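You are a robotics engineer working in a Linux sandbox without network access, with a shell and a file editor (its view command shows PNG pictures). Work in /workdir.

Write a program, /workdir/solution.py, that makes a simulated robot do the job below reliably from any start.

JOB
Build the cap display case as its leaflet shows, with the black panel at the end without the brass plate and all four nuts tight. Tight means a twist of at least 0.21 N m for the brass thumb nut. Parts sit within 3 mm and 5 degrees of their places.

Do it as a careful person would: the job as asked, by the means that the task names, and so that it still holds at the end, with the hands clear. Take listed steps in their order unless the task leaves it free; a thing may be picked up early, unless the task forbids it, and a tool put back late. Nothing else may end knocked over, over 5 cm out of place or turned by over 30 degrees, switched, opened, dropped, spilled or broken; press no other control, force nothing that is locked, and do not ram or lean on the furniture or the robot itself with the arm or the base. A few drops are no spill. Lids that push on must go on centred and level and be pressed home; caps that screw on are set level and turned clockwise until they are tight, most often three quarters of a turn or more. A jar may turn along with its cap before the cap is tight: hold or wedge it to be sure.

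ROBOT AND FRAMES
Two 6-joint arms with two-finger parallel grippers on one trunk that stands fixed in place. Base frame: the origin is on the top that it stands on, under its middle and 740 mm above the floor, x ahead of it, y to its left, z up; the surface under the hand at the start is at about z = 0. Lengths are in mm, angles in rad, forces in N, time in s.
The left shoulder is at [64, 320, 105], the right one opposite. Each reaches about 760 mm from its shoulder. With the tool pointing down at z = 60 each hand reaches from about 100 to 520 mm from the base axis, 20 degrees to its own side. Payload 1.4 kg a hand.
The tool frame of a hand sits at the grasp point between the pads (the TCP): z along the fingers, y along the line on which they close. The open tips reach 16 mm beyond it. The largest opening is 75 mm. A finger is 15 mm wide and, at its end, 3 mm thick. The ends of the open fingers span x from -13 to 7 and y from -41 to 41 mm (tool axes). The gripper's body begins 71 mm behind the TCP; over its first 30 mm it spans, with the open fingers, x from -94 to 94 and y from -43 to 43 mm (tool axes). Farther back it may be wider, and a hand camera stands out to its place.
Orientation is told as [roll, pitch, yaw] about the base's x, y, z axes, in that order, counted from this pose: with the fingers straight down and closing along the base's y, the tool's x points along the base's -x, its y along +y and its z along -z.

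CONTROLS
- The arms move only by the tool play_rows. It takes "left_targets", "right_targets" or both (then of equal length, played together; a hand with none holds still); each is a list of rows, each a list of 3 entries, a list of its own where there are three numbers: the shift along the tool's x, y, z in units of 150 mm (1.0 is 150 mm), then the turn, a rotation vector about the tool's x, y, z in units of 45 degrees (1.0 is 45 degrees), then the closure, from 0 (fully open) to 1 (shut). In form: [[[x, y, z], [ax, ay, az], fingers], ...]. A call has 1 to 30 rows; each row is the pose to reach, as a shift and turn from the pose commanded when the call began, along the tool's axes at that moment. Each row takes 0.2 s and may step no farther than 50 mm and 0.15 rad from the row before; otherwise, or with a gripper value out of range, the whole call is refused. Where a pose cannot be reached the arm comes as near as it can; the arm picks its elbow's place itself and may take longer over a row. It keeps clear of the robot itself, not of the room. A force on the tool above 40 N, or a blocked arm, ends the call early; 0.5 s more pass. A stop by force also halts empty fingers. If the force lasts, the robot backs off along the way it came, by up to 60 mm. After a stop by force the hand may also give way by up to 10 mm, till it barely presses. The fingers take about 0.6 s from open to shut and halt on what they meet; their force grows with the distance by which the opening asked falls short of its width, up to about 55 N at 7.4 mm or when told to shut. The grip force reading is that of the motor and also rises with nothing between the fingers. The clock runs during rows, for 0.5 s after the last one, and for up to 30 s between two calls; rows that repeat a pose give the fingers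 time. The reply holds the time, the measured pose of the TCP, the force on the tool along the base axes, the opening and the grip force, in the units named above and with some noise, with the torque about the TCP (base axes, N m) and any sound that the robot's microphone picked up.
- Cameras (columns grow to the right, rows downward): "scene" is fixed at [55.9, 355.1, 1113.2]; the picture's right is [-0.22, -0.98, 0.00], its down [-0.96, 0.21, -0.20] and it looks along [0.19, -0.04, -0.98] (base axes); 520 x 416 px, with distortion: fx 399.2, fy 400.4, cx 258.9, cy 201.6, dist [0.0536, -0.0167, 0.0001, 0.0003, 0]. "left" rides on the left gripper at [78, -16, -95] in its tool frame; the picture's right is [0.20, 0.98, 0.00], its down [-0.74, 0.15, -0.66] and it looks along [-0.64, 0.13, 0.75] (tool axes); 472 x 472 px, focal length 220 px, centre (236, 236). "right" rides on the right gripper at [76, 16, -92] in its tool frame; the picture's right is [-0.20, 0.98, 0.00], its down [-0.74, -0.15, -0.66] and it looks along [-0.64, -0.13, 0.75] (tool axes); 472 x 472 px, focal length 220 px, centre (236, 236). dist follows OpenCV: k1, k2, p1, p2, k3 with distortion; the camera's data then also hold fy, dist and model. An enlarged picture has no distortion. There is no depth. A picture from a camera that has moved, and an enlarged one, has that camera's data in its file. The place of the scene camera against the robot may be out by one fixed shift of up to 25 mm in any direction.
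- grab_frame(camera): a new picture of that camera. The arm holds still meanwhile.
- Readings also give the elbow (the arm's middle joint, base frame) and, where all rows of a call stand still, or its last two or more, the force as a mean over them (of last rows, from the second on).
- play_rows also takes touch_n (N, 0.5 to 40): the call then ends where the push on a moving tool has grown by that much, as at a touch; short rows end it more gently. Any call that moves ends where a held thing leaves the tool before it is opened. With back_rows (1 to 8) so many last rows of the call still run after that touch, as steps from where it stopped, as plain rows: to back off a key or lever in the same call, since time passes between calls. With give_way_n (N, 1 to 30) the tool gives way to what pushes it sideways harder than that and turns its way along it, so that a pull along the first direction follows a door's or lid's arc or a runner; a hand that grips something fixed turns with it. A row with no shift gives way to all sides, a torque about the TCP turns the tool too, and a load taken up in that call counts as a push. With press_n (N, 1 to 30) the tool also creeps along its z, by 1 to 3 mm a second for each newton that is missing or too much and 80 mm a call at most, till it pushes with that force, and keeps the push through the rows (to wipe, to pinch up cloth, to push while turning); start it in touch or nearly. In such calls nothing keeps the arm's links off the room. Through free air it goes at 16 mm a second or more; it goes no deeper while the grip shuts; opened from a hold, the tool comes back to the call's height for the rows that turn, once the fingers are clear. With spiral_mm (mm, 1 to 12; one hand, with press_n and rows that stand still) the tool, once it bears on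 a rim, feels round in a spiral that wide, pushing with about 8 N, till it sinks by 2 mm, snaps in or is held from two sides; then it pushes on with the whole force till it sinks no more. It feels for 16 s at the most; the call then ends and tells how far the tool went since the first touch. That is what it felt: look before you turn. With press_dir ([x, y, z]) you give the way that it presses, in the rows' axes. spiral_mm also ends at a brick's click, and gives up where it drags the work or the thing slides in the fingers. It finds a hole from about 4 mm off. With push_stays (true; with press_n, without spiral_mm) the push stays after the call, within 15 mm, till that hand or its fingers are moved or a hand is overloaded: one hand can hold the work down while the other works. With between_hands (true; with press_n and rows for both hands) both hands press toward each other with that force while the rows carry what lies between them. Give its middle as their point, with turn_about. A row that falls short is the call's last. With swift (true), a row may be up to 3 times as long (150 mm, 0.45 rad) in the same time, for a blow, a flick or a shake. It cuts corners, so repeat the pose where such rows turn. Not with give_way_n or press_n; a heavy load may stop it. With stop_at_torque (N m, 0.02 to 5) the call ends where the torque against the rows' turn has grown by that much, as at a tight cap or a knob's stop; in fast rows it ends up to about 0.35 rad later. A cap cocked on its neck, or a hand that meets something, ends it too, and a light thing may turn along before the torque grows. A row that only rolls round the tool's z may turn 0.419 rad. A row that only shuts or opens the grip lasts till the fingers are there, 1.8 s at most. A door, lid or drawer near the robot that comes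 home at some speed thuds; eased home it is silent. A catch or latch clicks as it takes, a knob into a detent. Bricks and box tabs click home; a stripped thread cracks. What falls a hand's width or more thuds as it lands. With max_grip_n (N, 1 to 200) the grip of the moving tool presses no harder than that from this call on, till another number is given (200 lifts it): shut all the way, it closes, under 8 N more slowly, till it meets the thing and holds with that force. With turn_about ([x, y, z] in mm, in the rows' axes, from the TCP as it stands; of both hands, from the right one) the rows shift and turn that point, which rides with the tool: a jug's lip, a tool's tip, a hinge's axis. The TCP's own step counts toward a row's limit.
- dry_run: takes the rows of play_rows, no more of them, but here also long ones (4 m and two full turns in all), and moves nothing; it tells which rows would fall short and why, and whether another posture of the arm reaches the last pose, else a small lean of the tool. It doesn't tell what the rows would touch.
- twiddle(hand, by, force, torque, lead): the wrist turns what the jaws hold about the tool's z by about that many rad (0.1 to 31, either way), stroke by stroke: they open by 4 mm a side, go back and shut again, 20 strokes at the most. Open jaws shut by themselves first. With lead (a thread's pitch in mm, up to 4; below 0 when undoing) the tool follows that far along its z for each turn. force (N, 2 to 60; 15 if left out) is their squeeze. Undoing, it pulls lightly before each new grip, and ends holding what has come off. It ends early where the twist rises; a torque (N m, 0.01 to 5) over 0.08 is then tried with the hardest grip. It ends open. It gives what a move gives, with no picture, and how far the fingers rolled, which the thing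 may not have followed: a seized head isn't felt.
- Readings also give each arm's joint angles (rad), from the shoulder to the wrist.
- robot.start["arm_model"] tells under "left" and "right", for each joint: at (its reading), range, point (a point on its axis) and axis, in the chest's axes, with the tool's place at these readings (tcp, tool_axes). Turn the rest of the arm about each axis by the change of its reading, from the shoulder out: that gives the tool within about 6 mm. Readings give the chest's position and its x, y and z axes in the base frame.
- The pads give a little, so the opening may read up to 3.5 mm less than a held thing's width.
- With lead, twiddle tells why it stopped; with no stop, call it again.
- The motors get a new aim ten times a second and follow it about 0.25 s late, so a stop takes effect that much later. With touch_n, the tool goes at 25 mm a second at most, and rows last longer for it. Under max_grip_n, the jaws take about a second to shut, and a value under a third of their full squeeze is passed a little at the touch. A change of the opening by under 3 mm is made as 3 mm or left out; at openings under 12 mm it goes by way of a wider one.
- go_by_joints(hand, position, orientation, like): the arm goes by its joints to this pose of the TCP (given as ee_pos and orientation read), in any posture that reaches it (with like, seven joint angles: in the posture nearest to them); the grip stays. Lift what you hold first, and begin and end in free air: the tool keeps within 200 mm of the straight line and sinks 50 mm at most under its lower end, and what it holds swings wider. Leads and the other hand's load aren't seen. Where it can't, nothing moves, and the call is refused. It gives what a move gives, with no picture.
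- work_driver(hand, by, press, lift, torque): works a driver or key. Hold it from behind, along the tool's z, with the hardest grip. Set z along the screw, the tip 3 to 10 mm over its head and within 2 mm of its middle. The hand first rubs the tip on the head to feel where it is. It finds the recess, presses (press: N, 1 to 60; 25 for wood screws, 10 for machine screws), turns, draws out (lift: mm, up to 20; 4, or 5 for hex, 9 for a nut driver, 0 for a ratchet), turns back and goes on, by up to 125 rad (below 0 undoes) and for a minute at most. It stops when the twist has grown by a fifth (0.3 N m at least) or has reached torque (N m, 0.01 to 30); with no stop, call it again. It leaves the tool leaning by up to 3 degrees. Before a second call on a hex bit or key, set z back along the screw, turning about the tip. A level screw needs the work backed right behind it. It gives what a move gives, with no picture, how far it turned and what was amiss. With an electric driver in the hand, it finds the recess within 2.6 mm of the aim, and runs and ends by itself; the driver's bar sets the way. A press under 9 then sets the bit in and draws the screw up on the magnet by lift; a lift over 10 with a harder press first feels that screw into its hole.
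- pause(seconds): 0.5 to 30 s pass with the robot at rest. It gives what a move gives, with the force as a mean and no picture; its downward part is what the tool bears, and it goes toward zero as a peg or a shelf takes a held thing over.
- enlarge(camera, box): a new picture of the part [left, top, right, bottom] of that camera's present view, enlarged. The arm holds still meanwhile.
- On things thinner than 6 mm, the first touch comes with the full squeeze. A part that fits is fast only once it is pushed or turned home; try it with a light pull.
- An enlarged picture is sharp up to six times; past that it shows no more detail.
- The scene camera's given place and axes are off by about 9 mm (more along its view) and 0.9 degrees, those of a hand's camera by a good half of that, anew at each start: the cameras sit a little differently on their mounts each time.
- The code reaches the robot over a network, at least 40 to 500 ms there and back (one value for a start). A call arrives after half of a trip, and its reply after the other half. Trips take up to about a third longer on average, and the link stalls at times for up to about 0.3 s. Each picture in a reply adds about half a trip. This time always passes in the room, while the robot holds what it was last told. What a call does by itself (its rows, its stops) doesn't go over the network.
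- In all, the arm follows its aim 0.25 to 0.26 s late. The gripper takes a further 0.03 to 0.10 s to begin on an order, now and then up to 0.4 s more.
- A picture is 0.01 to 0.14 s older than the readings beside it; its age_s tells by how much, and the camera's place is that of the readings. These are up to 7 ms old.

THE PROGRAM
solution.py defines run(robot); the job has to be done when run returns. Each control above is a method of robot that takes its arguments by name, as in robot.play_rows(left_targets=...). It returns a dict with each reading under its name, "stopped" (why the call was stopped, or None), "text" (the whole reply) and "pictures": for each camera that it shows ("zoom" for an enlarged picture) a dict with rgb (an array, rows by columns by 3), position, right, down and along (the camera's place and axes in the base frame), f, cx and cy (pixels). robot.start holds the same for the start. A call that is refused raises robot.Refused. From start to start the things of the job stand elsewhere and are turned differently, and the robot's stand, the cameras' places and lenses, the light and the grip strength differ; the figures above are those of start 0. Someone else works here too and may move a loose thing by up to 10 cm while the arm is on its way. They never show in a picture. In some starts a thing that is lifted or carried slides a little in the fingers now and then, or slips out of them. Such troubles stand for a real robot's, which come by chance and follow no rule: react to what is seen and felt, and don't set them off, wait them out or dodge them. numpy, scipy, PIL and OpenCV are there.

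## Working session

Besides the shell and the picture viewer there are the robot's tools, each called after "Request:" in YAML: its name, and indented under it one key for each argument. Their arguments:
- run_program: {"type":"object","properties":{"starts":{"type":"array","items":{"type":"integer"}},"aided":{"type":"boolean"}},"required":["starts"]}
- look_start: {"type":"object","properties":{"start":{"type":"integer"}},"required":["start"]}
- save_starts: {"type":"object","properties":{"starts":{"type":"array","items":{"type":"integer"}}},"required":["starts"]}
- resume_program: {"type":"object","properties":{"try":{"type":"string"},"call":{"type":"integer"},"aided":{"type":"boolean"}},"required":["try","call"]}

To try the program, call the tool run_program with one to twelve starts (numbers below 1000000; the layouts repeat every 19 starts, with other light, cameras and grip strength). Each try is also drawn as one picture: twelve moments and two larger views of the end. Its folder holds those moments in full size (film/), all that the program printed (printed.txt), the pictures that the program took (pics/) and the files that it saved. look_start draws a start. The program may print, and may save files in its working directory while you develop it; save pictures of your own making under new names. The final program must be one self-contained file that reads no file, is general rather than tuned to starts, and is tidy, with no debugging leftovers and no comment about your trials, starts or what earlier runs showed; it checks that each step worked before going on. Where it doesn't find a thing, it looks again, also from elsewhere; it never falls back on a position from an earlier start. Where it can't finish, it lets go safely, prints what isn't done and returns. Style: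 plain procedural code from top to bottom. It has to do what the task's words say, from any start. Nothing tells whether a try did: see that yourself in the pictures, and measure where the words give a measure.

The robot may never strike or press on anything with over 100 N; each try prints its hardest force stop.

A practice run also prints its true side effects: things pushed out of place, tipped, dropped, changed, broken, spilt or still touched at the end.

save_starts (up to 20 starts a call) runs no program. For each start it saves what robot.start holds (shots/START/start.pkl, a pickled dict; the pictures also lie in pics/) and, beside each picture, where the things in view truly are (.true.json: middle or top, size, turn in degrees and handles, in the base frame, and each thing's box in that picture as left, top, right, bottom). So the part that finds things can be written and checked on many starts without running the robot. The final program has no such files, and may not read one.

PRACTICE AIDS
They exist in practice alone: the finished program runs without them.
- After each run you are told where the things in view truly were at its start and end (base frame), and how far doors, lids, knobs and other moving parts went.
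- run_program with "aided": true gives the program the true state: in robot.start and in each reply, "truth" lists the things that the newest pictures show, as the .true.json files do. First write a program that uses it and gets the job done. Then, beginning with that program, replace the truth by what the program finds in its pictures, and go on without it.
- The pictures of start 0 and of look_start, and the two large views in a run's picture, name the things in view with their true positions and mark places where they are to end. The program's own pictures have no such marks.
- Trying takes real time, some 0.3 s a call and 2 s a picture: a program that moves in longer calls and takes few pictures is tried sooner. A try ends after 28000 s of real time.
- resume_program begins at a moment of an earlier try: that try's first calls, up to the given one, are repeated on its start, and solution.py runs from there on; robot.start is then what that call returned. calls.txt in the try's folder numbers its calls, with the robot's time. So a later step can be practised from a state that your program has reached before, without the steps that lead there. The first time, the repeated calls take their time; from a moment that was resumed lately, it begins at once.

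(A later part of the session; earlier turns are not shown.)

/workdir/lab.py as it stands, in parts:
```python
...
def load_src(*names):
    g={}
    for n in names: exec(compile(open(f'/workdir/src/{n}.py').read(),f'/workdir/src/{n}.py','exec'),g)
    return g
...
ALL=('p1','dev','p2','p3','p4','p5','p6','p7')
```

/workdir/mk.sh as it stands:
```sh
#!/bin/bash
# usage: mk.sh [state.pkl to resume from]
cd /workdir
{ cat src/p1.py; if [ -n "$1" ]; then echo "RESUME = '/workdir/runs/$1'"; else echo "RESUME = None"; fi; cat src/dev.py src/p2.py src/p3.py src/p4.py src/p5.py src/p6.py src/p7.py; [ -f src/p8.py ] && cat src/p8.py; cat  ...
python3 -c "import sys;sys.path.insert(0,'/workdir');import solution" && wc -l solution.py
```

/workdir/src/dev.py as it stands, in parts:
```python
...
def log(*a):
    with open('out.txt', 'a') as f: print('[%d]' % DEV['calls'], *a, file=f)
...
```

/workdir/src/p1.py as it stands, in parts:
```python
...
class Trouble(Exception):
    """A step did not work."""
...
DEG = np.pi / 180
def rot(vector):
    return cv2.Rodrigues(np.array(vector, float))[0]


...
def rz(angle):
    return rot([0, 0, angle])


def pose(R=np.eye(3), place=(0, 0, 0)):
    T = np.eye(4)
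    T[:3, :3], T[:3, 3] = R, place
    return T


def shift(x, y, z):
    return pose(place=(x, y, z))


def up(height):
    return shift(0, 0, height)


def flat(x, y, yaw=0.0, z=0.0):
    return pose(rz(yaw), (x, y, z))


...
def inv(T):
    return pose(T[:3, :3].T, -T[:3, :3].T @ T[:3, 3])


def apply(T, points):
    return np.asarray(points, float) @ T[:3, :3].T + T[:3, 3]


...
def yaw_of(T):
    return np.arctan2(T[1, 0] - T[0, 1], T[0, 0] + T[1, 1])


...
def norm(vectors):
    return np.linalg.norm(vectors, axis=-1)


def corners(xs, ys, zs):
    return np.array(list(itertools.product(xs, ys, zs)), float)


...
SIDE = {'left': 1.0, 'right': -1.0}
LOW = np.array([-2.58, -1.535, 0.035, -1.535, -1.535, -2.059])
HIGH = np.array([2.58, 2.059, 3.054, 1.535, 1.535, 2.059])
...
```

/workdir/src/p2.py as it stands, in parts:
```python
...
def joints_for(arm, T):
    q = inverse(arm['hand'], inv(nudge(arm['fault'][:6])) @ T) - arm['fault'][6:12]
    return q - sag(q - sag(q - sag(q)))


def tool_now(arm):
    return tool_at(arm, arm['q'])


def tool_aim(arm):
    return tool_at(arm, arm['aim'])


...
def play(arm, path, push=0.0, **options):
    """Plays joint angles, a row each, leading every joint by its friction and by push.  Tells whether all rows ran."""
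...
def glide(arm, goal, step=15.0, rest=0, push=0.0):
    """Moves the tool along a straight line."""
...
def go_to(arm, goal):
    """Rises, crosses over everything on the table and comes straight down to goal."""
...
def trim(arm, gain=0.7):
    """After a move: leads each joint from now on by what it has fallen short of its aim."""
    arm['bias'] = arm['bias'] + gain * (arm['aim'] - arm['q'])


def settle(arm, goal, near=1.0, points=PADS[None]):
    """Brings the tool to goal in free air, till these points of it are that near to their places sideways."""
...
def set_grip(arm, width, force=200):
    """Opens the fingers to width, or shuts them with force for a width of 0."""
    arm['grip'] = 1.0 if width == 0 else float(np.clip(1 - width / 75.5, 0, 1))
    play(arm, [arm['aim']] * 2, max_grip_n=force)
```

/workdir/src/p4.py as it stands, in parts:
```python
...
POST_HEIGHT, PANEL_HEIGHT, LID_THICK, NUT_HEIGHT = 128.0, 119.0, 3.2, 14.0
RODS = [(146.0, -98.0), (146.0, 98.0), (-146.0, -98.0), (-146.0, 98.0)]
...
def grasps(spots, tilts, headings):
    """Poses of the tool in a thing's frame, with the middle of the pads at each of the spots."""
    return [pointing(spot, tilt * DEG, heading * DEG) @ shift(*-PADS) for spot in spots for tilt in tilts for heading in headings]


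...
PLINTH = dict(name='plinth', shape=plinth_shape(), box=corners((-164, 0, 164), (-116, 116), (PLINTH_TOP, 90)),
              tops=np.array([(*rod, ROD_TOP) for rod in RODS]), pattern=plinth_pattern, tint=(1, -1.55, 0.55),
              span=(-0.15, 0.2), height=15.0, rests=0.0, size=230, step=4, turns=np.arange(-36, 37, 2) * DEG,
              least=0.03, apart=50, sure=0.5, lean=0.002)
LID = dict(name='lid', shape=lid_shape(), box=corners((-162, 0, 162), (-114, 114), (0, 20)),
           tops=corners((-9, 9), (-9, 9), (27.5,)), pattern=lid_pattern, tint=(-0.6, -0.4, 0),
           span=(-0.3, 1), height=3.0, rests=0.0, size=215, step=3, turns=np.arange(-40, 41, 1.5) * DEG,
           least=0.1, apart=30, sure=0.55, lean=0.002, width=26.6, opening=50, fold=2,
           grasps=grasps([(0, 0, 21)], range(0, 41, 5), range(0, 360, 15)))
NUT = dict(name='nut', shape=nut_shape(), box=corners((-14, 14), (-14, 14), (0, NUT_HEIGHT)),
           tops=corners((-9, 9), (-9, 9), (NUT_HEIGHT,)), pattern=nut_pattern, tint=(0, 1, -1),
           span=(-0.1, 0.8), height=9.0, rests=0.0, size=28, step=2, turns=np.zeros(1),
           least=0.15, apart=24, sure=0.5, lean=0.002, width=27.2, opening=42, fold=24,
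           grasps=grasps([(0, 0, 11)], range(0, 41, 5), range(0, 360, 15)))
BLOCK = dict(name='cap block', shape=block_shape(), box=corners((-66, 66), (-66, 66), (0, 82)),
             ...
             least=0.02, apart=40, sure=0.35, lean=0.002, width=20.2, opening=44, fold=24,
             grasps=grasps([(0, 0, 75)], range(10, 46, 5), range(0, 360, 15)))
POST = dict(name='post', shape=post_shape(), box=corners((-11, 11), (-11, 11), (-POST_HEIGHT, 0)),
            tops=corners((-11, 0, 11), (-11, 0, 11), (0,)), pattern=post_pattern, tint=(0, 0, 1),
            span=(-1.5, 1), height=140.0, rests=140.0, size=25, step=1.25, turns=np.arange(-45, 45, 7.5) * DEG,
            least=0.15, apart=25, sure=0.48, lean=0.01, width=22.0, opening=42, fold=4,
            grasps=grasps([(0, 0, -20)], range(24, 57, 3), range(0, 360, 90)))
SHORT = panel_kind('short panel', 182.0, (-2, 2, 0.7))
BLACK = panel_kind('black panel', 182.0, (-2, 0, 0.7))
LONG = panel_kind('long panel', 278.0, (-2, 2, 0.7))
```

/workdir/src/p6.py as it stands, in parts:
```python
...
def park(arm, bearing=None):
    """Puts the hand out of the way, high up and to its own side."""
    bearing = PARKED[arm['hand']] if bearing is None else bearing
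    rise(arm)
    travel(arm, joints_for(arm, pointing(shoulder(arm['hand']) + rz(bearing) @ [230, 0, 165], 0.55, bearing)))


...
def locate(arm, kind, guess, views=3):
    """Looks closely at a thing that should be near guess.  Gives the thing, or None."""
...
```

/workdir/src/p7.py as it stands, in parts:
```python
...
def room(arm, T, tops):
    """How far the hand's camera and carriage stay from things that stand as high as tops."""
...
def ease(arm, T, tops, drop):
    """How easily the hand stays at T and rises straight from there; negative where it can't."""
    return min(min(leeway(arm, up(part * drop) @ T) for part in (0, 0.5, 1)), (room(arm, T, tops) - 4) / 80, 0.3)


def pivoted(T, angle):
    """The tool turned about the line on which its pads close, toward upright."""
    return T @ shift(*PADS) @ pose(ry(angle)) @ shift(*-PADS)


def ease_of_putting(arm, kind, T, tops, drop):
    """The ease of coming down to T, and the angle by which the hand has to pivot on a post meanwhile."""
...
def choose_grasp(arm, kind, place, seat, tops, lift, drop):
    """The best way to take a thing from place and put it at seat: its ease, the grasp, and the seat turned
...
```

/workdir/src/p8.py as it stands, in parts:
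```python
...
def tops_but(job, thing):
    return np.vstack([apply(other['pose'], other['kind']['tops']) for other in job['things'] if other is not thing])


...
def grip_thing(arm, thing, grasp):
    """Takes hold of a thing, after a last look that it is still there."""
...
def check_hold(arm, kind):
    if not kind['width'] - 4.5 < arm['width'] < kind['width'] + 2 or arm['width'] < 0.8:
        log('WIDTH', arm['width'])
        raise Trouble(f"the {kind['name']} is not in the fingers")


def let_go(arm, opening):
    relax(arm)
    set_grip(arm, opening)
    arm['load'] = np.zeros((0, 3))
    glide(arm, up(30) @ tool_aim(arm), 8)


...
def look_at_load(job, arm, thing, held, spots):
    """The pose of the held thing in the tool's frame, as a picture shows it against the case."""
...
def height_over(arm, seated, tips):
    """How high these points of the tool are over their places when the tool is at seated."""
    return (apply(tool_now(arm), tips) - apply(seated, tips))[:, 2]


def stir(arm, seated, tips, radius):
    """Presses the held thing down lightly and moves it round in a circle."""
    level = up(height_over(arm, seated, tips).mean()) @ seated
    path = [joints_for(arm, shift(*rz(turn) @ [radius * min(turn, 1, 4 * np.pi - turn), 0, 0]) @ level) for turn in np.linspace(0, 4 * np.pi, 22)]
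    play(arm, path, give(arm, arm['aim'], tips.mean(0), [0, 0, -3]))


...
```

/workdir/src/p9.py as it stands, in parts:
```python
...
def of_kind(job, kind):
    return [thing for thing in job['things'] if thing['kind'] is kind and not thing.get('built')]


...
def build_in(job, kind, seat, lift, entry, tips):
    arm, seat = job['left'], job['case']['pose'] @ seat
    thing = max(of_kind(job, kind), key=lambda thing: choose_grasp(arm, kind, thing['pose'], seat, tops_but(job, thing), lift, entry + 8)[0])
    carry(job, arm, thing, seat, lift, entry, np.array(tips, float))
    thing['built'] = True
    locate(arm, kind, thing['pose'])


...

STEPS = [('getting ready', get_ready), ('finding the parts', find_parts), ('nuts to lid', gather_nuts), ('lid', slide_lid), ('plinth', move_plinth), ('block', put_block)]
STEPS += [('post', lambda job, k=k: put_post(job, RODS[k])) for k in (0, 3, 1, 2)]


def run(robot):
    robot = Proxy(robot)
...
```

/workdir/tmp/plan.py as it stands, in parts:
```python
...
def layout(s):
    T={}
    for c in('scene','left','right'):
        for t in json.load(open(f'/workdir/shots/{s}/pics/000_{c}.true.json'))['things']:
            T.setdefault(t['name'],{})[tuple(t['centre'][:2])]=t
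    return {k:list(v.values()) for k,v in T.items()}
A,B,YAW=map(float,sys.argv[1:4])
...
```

```bash
cd /workdir && sed -i 's/^LOW = np.array(\[-2.58, -1.535, 0.035,/LOW = np.array([-2.58, -1.535, 0.55,/' src/p1.py && grep -n "^LOW" src/p1.py && cat tmp/plan.py && time OMP_NUM_THREADS=1 python3 tmp/plan.py 190 250 13 70 130
```

```text
99:LOW = np.array([-2.58, -1.535, 0.55, -1.535, -1.535, -2.059])
import sys,json,os;sys.path.insert(0,'.')
from lab import *
G=load_src('p1','p2','dev','p3','p4','p7');globals().update(G)
def layout(s):
    T={}
    for c in('scene','left','right'):
        for t in json.load(open(f'/workdir/shots/{s}/pics/000_{c}.true.json'))['things']:
            T.setdefault(t['name'],{})[tuple(t['centre'][:2])]=t
    return {k:list(v.values()) for k,v in T.items()}
A,B,YAW=map(float,sys.argv[1:4])
case=flat(60,300,YAW*DEG)@shift(A,-B,0);print(case[:2,3])
L=dict(hand='left',fault=np.zeros(18));R=dict(hand='right',fault=np.zeros(18))
for s in sorted(map(int,os.listdir('shots'))):
    t=layout(s);th=[dict(kind=PLINTH,pose=case)];t0=time.time()
    for n,K in(('slotted post',POST),('short panel',SHORT),('back panel',BLACK),('long panel',LONG),('cap block',BLOCK)):
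        th+=[dict(kind=K,pose=flat(*x['centre'][:2],x['yaw']*DEG,K['rests'])) for x in t[n]]
    o=[]
    def go(K,seat,lift,rise,arm=L):
        c=[]
        for x in th:
            if x['kind'] is K and not x.get('done'):
                tops=np.vstack([apply(y['kind']['tops'] is not None and y['pose'],y['kind']['tops']) for y in th if y is not x])
                c.append((*choose_grasp(arm,K,x['pose'],case@seat,tops,lift,rise),x,tops))
        w,g,turned,x,tops=max(c,key=lambda c:c[0])
        pv=ease_of_putting(arm,K,turned@g,tops,rise)[1]
        o.append('%s%5.2f t%2.0f%s%s'%(K['name'][0],w,np.arccos(-g[2,2])/DEG,'p%.0f'%(pv/DEG) if pv else '','o%+.0f'%(apply(turned@g,PADS)-turned[:3,3])[0] if K is LONG else ''));x['pose']=turned;x['done']=1
    go(BLOCK,flat(*PEG,0,24),40,30)
    for k in(0,3,1,2): go(POST,flat(*RODS[k],0,144),float(sys.argv[4]),150)
    go(SHORT,flat(-146,0,np.pi/2,143),float(sys.argv[5]),128);go(BLACK,flat(146,0,np.pi/2,143),float(sys.argv[5]),128)
    for y in(-98,98): go(LONG,flat(0,y,0,143),float(sys.argv[5]),128)
    print('%2d'%s,' | '.join(o),'%.0fs'%(time.time()-t0))
[301.37  99.15]
 0 c 0.25 t20 | p 0.15 t54 | p-0.00 t42p24 | p 0.24 t42 | p 0.15 t54 | s 0.16 t32 | b 0.06 t48 | l 0.05 t52o+39 | l 0.13 t36o+39 4s
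 1 c 0.28 t20 | p 0.15 t54 | p-0.01 t42p24 | p 0.14 t36 | p 0.15 t33 | s 0.21 t36 | b 0.06 t48 | l 0.05 t52o+39 | l 0.13 t36o+39 3s
 2 c 0.26 t35 | p 0.14 t54 | p-0.00 t42p24 | p 0.25 t39 | p 0.16 t36 | s 0.21 t36 | b 0.06 t48 | l 0.05 t52o+39 | l 0.13 t36o+39 4s
 3 c 0.28 t15 | p 0.15 t54 | p-0.00 t42p24 | p 0.26 t42 | p 0.17 t33 | s 0.21 t36 | b 0.06 t48 | l 0.05 t52o+39 | l 0.13 t36o+39 3s
 4 c-0.18 t45 | p 0.15 t54 | p-0.00 t42p24 | p 0.25 t48 | p 0.18 t54 | s 0.21 t36 | b 0.06 t48 | l 0.05 t52o+39 | l 0.12 t40o+39 3s
 5 c 0.09 t45 | p 0.07 t54 | p-0.01 t42p24 | p 0.09 t36 | p 0.14 t33 | s 0.21 t36 | b 0.06 t48 | l 0.05 t52o+39 | l 0.13 t36o+39 3s
 6 c 0.26 t40 | p 0.11 t54 | p-0.02 t39p16 | p 0.09 t33 | p 0.16 t33 | s 0.17 t40 | b 0.06 t48 | l 0.05 t52o+39 | l 0.13 t36o+39 3s
 7 c 0.26 t40 | p 0.15 t54 | p-0.00 t42p24 | p 0.26 t42 | p 0.26 t39 | s 0.16 t32 | b 0.06 t48 | l 0.05 t52o+39 | l 0.13 t36o+39 3s
 8 c 0.27 t25 | p 0.07 t54 | p-0.01 t51p32 | p 0.09 t36 | p 0.17 t33 | s 0.14 t40 | b 0.06 t48 | l 0.05 t52o+39 | l 0.12 t36o+39 3s
 9 c 0.25 t45 | p 0.15 t54 | p-0.00 t42p24 | p 0.19 t45 | p 0.17 t33 | s 0.21 t36 | b 0.06 t48 | l 0.05 t52o+39 | l 0.13 t36o+39 3s
10 c 0.05 t45 | p 0.15 t54 | p-0.00 t42p24 | p 0.19 t39 | p 0.16 t33 | s 0.21 t36 | b 0.06 t48 | l 0.05 t52o+39 | l 0.13 t36o+39 3s
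11 c 0.28 t15 | p 0.07 t54 | p-0.00 t42p24 | p 0.10 t36 | p 0.15 t33 | s 0.16 t32 | b 0.06 t48 | l 0.05 t52o+39 | l 0.13 t36o+39 3s
12 c 0.26 t35 | p 0.07 t54 | p-0.00 t42p24 | p 0.09 t33 | p 0.14 t33 | s 0.14 t32 | b 0.06 t48 | l 0.05 t52o+39 | l 0.13 t36o+39 3s
14 c 0.11 t15 | p 0.07 t54 | p-0.00 t42p24 | p 0.15 t36 | p 0.14 t33 | s 0.21 t36 | b 0.06 t48 | l 0.05 t52o+39 | l 0.13 t36o+39 3s
16 c 0.27 t25 | p 0.15 t54 | p-0.00 t42p24 | p 0.25 t39 | p 0.19 t48 | s 0.10 t28 | b-0.00 t44 | l 0.05 t52o+39 | l 0.13 t36o+39 3s
17 c 0.06 t45 | p 0.15 t54 | p-0.00 t42p24 | p 0.26 t42 | p 0.26 t39 | s 0.21 t36 | b 0.06 t48 | l 0.05 t52o+39 | l 0.12 t40o+39 4s
18 c-0.09 t45 | p 0.15 t54 | p-0.00 t42p24 | p 0.26 t42 | p 0.17 t33 | s 0.21 t36 | b 0.06 t48 | l 0.05 t52o+39 | l 0.13 t36o+39 3s
real	0m56.228s
user	0m55.403s
sys	0m0.162s
```

```bash
cd /workdir && cat > tmp/t.py <<'EOF'
import sys,json,os;sys.path.insert(0,'.')
from lab import *
exec(open('tmp/plan.py').read().split('A,B,YAW')[0].split('\n',2)[2])
L=dict(hand='left',fault=np.zeros(18))
case=flat(301,99,13*DEG)
for s in (4,18,10,17,5):
    t=layout(s);th=[dict(kind=PLINTH,pose=case)]
    for n,K in(('slotted post',POST),('short panel',SHORT),('back panel',BLACK),('long panel',LONG)):
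        th+=[dict(kind=K,pose=flat(*x['centre'][:2],x['yaw']*DEG,K['rests'])) for x in t[n]]
    tops=np.vstack([apply(y['pose'],y['kind']['tops']) for y in th])
    b=t['cap block'][0]['centre'];print(s,b,np.hypot(b[0]-60,b[1]-300))
    for tilt in range(35,75,5):
        best=max((ease(L,flat(*b[:2])@g,tops,40),h) for h in range(0,360,5) for g in grasps([(0,0,75)],[tilt],[h]))
        T=flat(*b[:2])@grasps([(0,0,75)],[tilt],[best[1]])[0]
        print('  ',tilt,np.array(best),joints_for(L,T),joints_for(L,up(40)@T),room(L,T,tops).round())
EOF
python3 tmp/t.py
```

```text
4 [584.0, 654.0, 41.0] 632.3701447728221
   35 [ -1. 355.] [nan nan nan nan nan nan] [nan nan nan nan nan nan] 70.0
   40 [ -1. 355.] [nan nan nan nan nan nan] [nan nan nan nan nan nan] 69.0
   45 [-0.09 35.  ] [0.59 0.94 0.77 0.62 0.01 0.01] [0.59 1.02 0.46 0.86 0.01 0.01] -3.0
   50 [ 0.24 20.  ] [ 0.64  0.86  0.97  0.44 -0.23 -0.19] [ 0.64  0.87  0.79  0.61 -0.23 -0.19] 26.0
   55 [ 0.3 15. ] [ 0.67  0.81  1.12  0.28 -0.33 -0.24] [ 0.67  0.8   0.98  0.43 -0.33 -0.24] 38.0
   60 [ 0.3 15. ] [ 0.68  0.76  1.27  0.08 -0.36 -0.22] [ 0.68  0.73  1.16  0.22 -0.36 -0.22] 38.0
   65 [  0.3 355. ] [ 0.76  0.86  1.12  0.18 -0.75 -0.45] [ 0.76  0.84  1.    0.33 -0.75 -0.45] 68.0
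   70 [  0.3 355. ] [ 0.77  0.84  1.24 -0.02 -0.8  -0.38] [ 0.77  0.8   1.15  0.11 -0.8  -0.38] 69.0
18 [601.0, 604.0, 41.0] 620.5618422043044
   35 [ -1. 355.] [nan nan nan nan nan nan] [nan nan nan nan nan nan] 49.0
   40 [ -1. 355.] [nan nan nan nan nan nan] [nan nan nan nan nan nan] 49.0
   45 [ 0.05 45.  ] [0.46 0.9  0.85 0.62 0.23 0.23] [0.46 0.94 0.6  0.82 0.23 0.23] 11.0
   50 [0.25 5.  ] [ 0.6   0.85  0.98  0.49 -0.39 -0.34] [ 0.6   0.86  0.8   0.66 -0.39 -0.34] 24.0
   55 [ 0.3 60. ] [0.4  0.82 1.07 0.38 0.52 0.41] [0.4  0.82 0.92 0.53 0.52 0.41] 37.0
   60 [  0.3 355. ] [ 0.65  0.8   1.17  0.25 -0.63 -0.43] [ 0.65  0.78  1.04  0.39 -0.63 -0.43] 48.0
   65 [  0.3 355. ] [ 0.67  0.77  1.3   0.05 -0.67 -0.38] [ 0.67  0.73  1.2   0.19 -0.67 -0.38] 45.0
   70 [  0.3 355. ] [ 0.68  0.75  1.4  -0.14 -0.71 -0.32] [ 0.68  0.7   1.32 -0.01 -0.71 -0.32] 43.0
10 [602.0, 535.0, 41.0] 590.7529094299917
   35 [ -1. 355.] [ 0.47  1.12  0.32  1.15 -0.31 -0.47] [nan nan nan nan nan nan] 23.0
   40 [ 0.04 45.  ] [0.35 0.85 0.88 0.74 0.28 0.34] [0.35 0.9  0.62 0.94 0.28 0.34] 7.0
   45 [  0.24 355.  ] [ 0.5   0.8   1.01  0.62 -0.4  -0.44] [ 0.5   0.81  0.83  0.79 -0.4  -0.44] 23.0
   50 [  0.3 350. ] [ 0.53  0.76  1.12  0.5  -0.52 -0.5 ] [ 0.53  0.76  0.96  0.66 -0.52 -0.5 ] 32.0
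   55 [  0.3 350. ] [ 0.54  0.71  1.27  0.32 -0.57 -0.46] [ 0.54  0.69  1.14  0.47 -0.57 -0.46] 28.0
   60 [  0.3 345. ] [ 0.57  0.71  1.32  0.23 -0.7  -0.5 ] [ 0.57  0.68  1.2   0.38 -0.7  -0.5 ] 28.0
   65 [  0.3 340. ] [ 0.6   0.73  1.34  0.16 -0.84 -0.54] [ 0.6   0.69  1.24  0.3  -0.84 -0.54] 32.0
   70 [  0.3 340. ] [ 0.62  0.72  1.44 -0.04 -0.89 -0.46] [ 0.62  0.67  1.36  0.09 -0.89 -0.46] 31.0
17 [507.0, 716.0, 41.0] 610.6267272237599
   35 [ -1. 355.] [nan nan nan nan nan nan] [nan nan nan nan nan nan] 72.0
   40 [-0.18 45.  ] [0.74 0.92 0.76 0.74 0.03 0.03] [0.74 1.04 0.37 1.01 0.03 0.03] -9.0
   45 [ 0.18 25.  ] [ 0.81  0.85  0.94  0.59 -0.26 -0.27] [ 0.81  0.87  0.73  0.77 -0.26 -0.27] 27.0
   50 [ 0.3 20. ] [ 0.83  0.79  1.09  0.43 -0.37 -0.32] [ 0.83  0.79  0.93  0.59 -0.37 -0.32] 38.0
   55 [ 0.3 20. ] [ 0.84  0.73  1.25  0.24 -0.4  -0.3 ] [ 0.84  0.71  1.13  0.39 -0.4  -0.3 ] 38.0
   60 [ 0.3 20. ] [ 0.85  0.69  1.39  0.06 -0.43 -0.27] [ 0.85  0.65  1.29  0.2  -0.43 -0.27] 38.0
   65 [  0.3 355. ] [ 0.95  0.87  1.08  0.34 -0.9  -0.62] [ 0.95  0.85  0.95  0.49 -0.9  -0.62] 74.0
   70 [  0.3 355. ] [ 0.96  0.84  1.2   0.14 -0.96 -0.54] [ 0.96  0.81  1.1   0.27 -0.96 -0.54] 75.0
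5 [596.0, 588.0, 41.0] 608.4734998338054
   35 [ -1. 355.] [nan nan nan nan nan nan] [nan nan nan nan nan nan] 70.0
   40 [-0.1 25. ] [ 0.5   0.91  0.78  0.73 -0.04 -0.05] [ 0.5   1.    0.45  0.98 -0.04 -0.05] 0.0
   45 [ 0.23 15.  ] [ 0.53  0.82  1.    0.54 -0.19 -0.2 ] [ 0.53  0.83  0.81  0.72 -0.19 -0.2 ] 22.0
   50 [ 0.3 10. ] [ 0.56  0.75  1.15  0.38 -0.29 -0.25] [ 0.56  0.75  1.01  0.53 -0.29 -0.25] 34.0
   55 [  0.3 355. ] [ 0.62  0.79  1.13  0.37 -0.57 -0.46] [ 0.62  0.78  0.99  0.53 -0.57 -0.46] 65.0
   60 [  0.3 355. ] [ 0.64  0.74  1.28  0.19 -0.61 -0.42] [ 0.64  0.71  1.16  0.33 -0.61 -0.42] 62.0
   65 [  0.3 355. ] [ 0.65  0.71  1.4   0.   -0.66 -0.37] [ 0.65  0.67  1.3   0.14 -0.66 -0.37] 61.0
   70 [  0.3 355. ] [ 0.66  0.7   1.5  -0.19 -0.7  -0.31] [ 0.66  0.65  1.42 -0.06 -0.7  -0.31] 59.0
```

```bash
cd /workdir && python3 - <<'EOF'
import re
p=open('src/p4.py').read()
p=p.replace("grasps=grasps([(0, 0, 75)], range(10, 46, 5), range(0, 360, 15)))","grasps=grasps([(0, 0, 78)], range(10, 61, 5), range(0, 360, 15)))")
p=p.replace("grasps=grasps([(0, 0, 11)], range(0, 41, 5), range(0, 360, 15)))","grasps=[g for tilt in range(0, 41, 5) for g in grasps([(0, 0, 11 + tilt / 10)], (tilt,), range(0, 360, 15))])")
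p=p.replace("grasps=grasps([(0, 0, 21)], range(0, 41, 5), range(0, 360, 15)))","grasps=grasps([(0, 0, 23)], range(0, 46, 5), range(0, 360, 15)))")
open('src/p4.py','w').write(p)

p=open('src/p8.py').read()
a=p.index('def stir(')
p=p[:a]+'''def displaced(seated, tips, moves):
    """The tool's pose seated, changed so that its points tips make these moves (as nearly as they can)."""
    points = apply(seated, tips)
    middle, moves = points.mean(0), np.broadcast_to(moves, points.shape)
    turn = np.linalg.lstsq(np.vstack([np.cross(lever, np.eye(3)) for lever in points - middle]), (moves - moves.mean(0)).ravel(), rcond=None)[0]
    return shift(*middle + moves.mean(0)) @ pose(rot(turn)) @ shift(*-middle) @ seated


def stir(arm, seated, tips, radius):
    """Presses the held thing down lightly, moves it round in a circle and turns it to and fro."""
    level, middle = up(height_over(arm, seated, tips).mean() - 8) @ seated, apply(seated, tips).mean(0)
    twist, path = radius / (norm(tips - tips.mean(0)).max() + 60), []
    for turn in np.linspace(0, 4 * np.pi, 26):
        part = min(turn / 2, 1, 2 * np.pi - turn / 2)
        move = flat(*(middle + rz(turn) @ [radius * part, 0, 0])[:2], part * twist * np.sin(1.5 * turn))
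        path.append(joints_for(arm, move @ shift(*-middle[:2], 0) @ level))
    play(arm, path)


def lower(arm, seated, tips, low, stride=24):
    """Lowers the held thing till it is at most low over its seat, stirring it where it stalls."""
    stalls = 0
    while True:
        height = height_over(arm, seated, tips).max()
        log('lower %.1f' % height, (apply(tool_now(arm), tips) - apply(seated, tips)).round(1).tolist(), arm['force'], arm['width'])
        if height < low:
            return
        aim = max(height - stride, low - 7)
        glide(arm, up(aim) @ seated, 5, rest=1)
        if height_over(arm, seated, tips).max() > max(height - 3, low):
            stalls += 1
            if stalls > 5:
                raise Trouble('it does not go in')
            log('STIR', stalls, height_over(arm, seated, tips))
            stir(arm, seated, tips, 1.5 + stalls)


def thread_panel(arm, seated, tips, entry):
    """Feeds a panel's far corner into its slot, and then the near one."""
    along = seated[:3, :3] @ (tips[0] - tips[1]) / norm(tips[0] - tips[1])
    axes = np.array([along, np.cross([0, 0, 1], along), [0, 0, 1]])

    def held_at(ahead, sides, heights):
        return displaced(seated, tips, np.c_[[ahead] * 2, sides, np.add(heights, entry)] @ axes)
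    settle(arm, held_at(-1.5, (0, 0), (3, 13)), 0.5, tips[:1])
    for corner, ahead, heights in (0, -1.5, (-8, 3)), (1, 1.5, (-12, -7)):
        if corner:
            glide(arm, held_at(ahead, (0, 0), (-9, 3)), 3, rest=1)
        glide(arm, held_at(ahead, (0, 0), heights), 3, rest=1)
        for swing in (3, 4.5, 6, 7.5, 0):
            log('corner', corner, swing, ((apply(tool_now(arm), tips) - apply(seated, tips)) @ axes.T - [0, 0, entry]).round(1).tolist(), arm['force'])
            if height_over(arm, seated, tips)[corner] < entry - 3.5:
                break
            if not swing:
                raise Trouble('the panel does not go into its slot')
            sides = swing * np.sin(np.linspace(0, 2 * np.pi, 25))[:, None] * [1 - corner, 1]
            play(arm, [joints_for(arm, held_at(ahead + (corner - 0.5) * swing / 2, side, heights)) for side in sides])


def carry(job, arm, thing, seat, lift, entry, tips):
    """Takes a thing and puts it at seat.  Its points tips have to be threaded from entry over the seat on."""
    kind, tops = thing['kind'], tops_but(job, thing)
    worth, grasp, seat = choose_grasp(arm, kind, thing['pose'], seat, tops, lift, entry + 8)
    log('grasp', kind['name'], '%.2f tilt %.0f' % (worth, np.arccos(-grasp[2, 2]) / DEG))
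    grip_thing(arm, thing, grasp)
    held = inv(grasp)
    tips = tips[np.argsort(-apply(held, tips)[:, 2])]
    arm['load'] = apply(held, kind['box'])
    glide(arm, up(30) @ tool_aim(arm), 6, rest=1)
    log('lifted', (tool_now(arm) - tool_aim(arm))[:3, 3], arm['force'], arm['width'])
    trim(arm)
    go_to(arm, up(entry + 12) @ seat @ grasp)
    trim(arm)
    settle(arm, up(entry + 8) @ seat @ grasp, 2)
    check_hold(arm, kind)
    if entry:
        held = look_at_load(job, arm, thing, held, apply(up(entry) @ seat, tips[:1]) + corners((-20, 20), (-20, 20), (-15, 20)))
    seated, tips = seat @ inv(held), apply(held, tips)
    if len(tips) == 2:
        thread_panel(arm, seated, tips, entry)
    elif entry:
        settle(arm, up(entry + 3) @ seated, 0.5 if len(tips) == 1 else 1, tips)
        lower(arm, seated, tips, entry - 5, 11)
    angle = ease_of_putting(arm, kind, seated, tops, entry + 8)[1]
    if angle:
        lower(arm, seated, tips, entry / 2 + 4)
        set_grip(arm, 0, 10)
        glide(arm, pivoted(tool_aim(arm), angle), 8, rest=2)
        set_grip(arm, 0)
        tips = apply(inv(pivoted(seated, angle)) @ seated, tips)
        seated = pivoted(seated, angle)
    lower(arm, seated, tips, 3)
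    let_go(arm, kind['opening'])
    thing['pose'] = seat


'''
open('src/p8.py','w').write(p)

p=open('src/p9.py').read()
p=p.replace('''STEPS = [(''','''def put_panel(job, kind, seat):
    half = kind['box'][:, 0].max()
    build_in(job, kind, up(143) @ seat, 130, 120, corners((-half, half), (0,), (-PANEL_HEIGHT,)))


def put_lid(job):
    park(job['left'])
    arm, lid = job['right'], of_kind(job, LID)[0]
    start = lid['pose']
    carry(job, arm, lid, job['case']['pose'] @ up(144), 170, 14, np.array([(*rod, 0) for rod in RODS]))
    for nut in of_kind(job, NUT):
        nut['pose'] = lid['pose'] @ inv(start) @ nut['pose']
    locate(arm, LID, lid['pose'])
    park(arm)


STEPS = [(''')
p=p.replace('''for k in (0, 3, 1, 2)]
''','''for k in (0, 3, 1, 2)]
STEPS += [('panel', lambda job, a=a: put_panel(job, *a)) for a in ((SHORT, flat(-146, 0, np.pi / 2)), (BLACK, flat(146, 0, np.pi / 2)), (LONG, flat(0, -98)), (LONG, flat(0, 98)))]
STEPS += [('lid', put_lid)]
''')
open('src/p9.py','w').write(p)
EOF
cat > tmp/t.py <<'EOF'
import sys;sys.path.insert(0,'.')
from lab import *
G=load_src(*ALL,'p8');globals().update(G)
tips=np.array([[100,0,0.],[-100,0,0]]);S=flat(10,20,.3,5)
m=np.array([[1,2,-5],[1,-1,4.]])@rz(.3).T
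print(apply(displaced(S,tips,m),tips)-apply(S,tips),m)
R=dict(hand='right',fault=np.zeros(18));case=flat(301,99,13*DEG)
w,g,s=choose_grasp(R,LID,flat(352,-156,8*DEG),case@up(144),apply(case,PLINTH['tops']),170,22)
print(w,np.arccos(-g[2,2])/DEG,yaw_of(s)/DEG,joints_for(R,s@g),joints_for(R,up(36)@s@g),joints_for(R,up(180)@flat(352,-156,8*DEG)@g))
EOF
python3 tmp/t.py; ./mk.sh 016_start0/state2.pkl
```

```text
[[ 0.26  2.17 -5.  ]
 [ 1.36 -0.63  4.  ]] [[ 0.36  2.21 -5.  ]
 [ 1.25 -0.66  4.  ]]
0.2679557549333841 29.99999999999999 12.999999999999998 [ 1.06  0.45  1.1   1.07 -0.16 -0.27] [ 1.06  0.52  0.85  1.26 -0.16 -0.27] [ 0.42 -0.09  1.61  1.1   0.12  0.21]
1378 solution.py
```

Request:
resume_program:
  try: "016_start0"
  call: 356
  aided: true

```text
start 0: the program ran to its end; ended at 1476 s after 512 calls; force stops 0; side effects: case front is still touched; picture: runs/021_start0/film.png
truly, at the start (base frame, mm): case plinth middle [320.0, 211.0, 79.0], turned -90.0 degrees; slotted post middle [209.0, 619.0, 76.0], turned -90.0 degrees; slotted post middle [273.0, 619.0, 76.0], turned -90.0 degrees; slotted post middle [209.0, 555.0, 76.0], turned -90.0 degrees; slotted post middle [273.0, 555.0, 76.0], turned -90.0 degrees; short panel middle [290.0, 363.0, 67.0], turned -5.0 degrees; back panel middle [291.0, 400.0, 67.0], turned -6.0 degrees; long panel middle [297.0, 438.0, 67.0], turned -5.0 degrees; long panel middle [301.0, 476.0, 67.0], turned -5.0 degrees; cap block middle [422.0, 610.0, 41.0], turned -149.0 degrees; case lid middle [343.0, -39.0, 14.0], turned -89.0 degrees; brass thumb nut middle [228.0, -262.0, 7.0], turned 114.0 degrees; brass thumb nut middle [343.0, -258.0, 7.0], turned 48.0 degrees; brass thumb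 nut middle [566.0, -202.0, 7.0], turned -19.0 degrees; brass thumb nut middle [438.0, -247.0, 7.0], turned -150.0 degrees; button tin middle [388.0, -425.0, 13.0], turned -90.0 degrees
truly, at the end (base frame, mm): case plinth middle [302.0, 99.0, 79.0], turned -76.0 degrees; slotted post middle [185.0, -31.0, 80.0], turned 104.0 degrees; slotted post middle [422.0, 228.0, 80.0], turned -76.0 degrees; slotted post middle [468.0, 38.0, 80.0], turned -166.0 degrees; short panel middle [164.0, 60.0, 205.0], turned -77.0 degrees; back panel middle [291.0, 400.0, 67.0], turned -5.0 degrees; long panel middle [297.0, 438.0, 67.0], turned -5.0 degrees; long panel middle [300.0, 476.0, 67.0], turned -5.0 degrees; cap block middle [336.0, 107.0, 65.0], turned 76.0 degrees; case lid middle [356.0, -155.0, 14.0], turned -84.0 degrees; brass thumb nut middle [301.0, -209.0, 10.0], turned 120.0 degrees; brass thumb nut middle [292.0, -112.0, 10.0], turned 56.0 degrees; brass thumb nut middle [408.0, -100.0, 10.0], turned -18.0 degrees; brass thumb nut middle [422.0, -198.0, 10.0], turned -130.0 degrees; thimble middle [235.0, -425.0, 11.0], turned -90.0 degrees; cotton reel middle [235.0, -500.0, 21.0], turned 90.0 degrees
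Not done: panel, as the panel does not go into its slot.
calls 868 real 481
```

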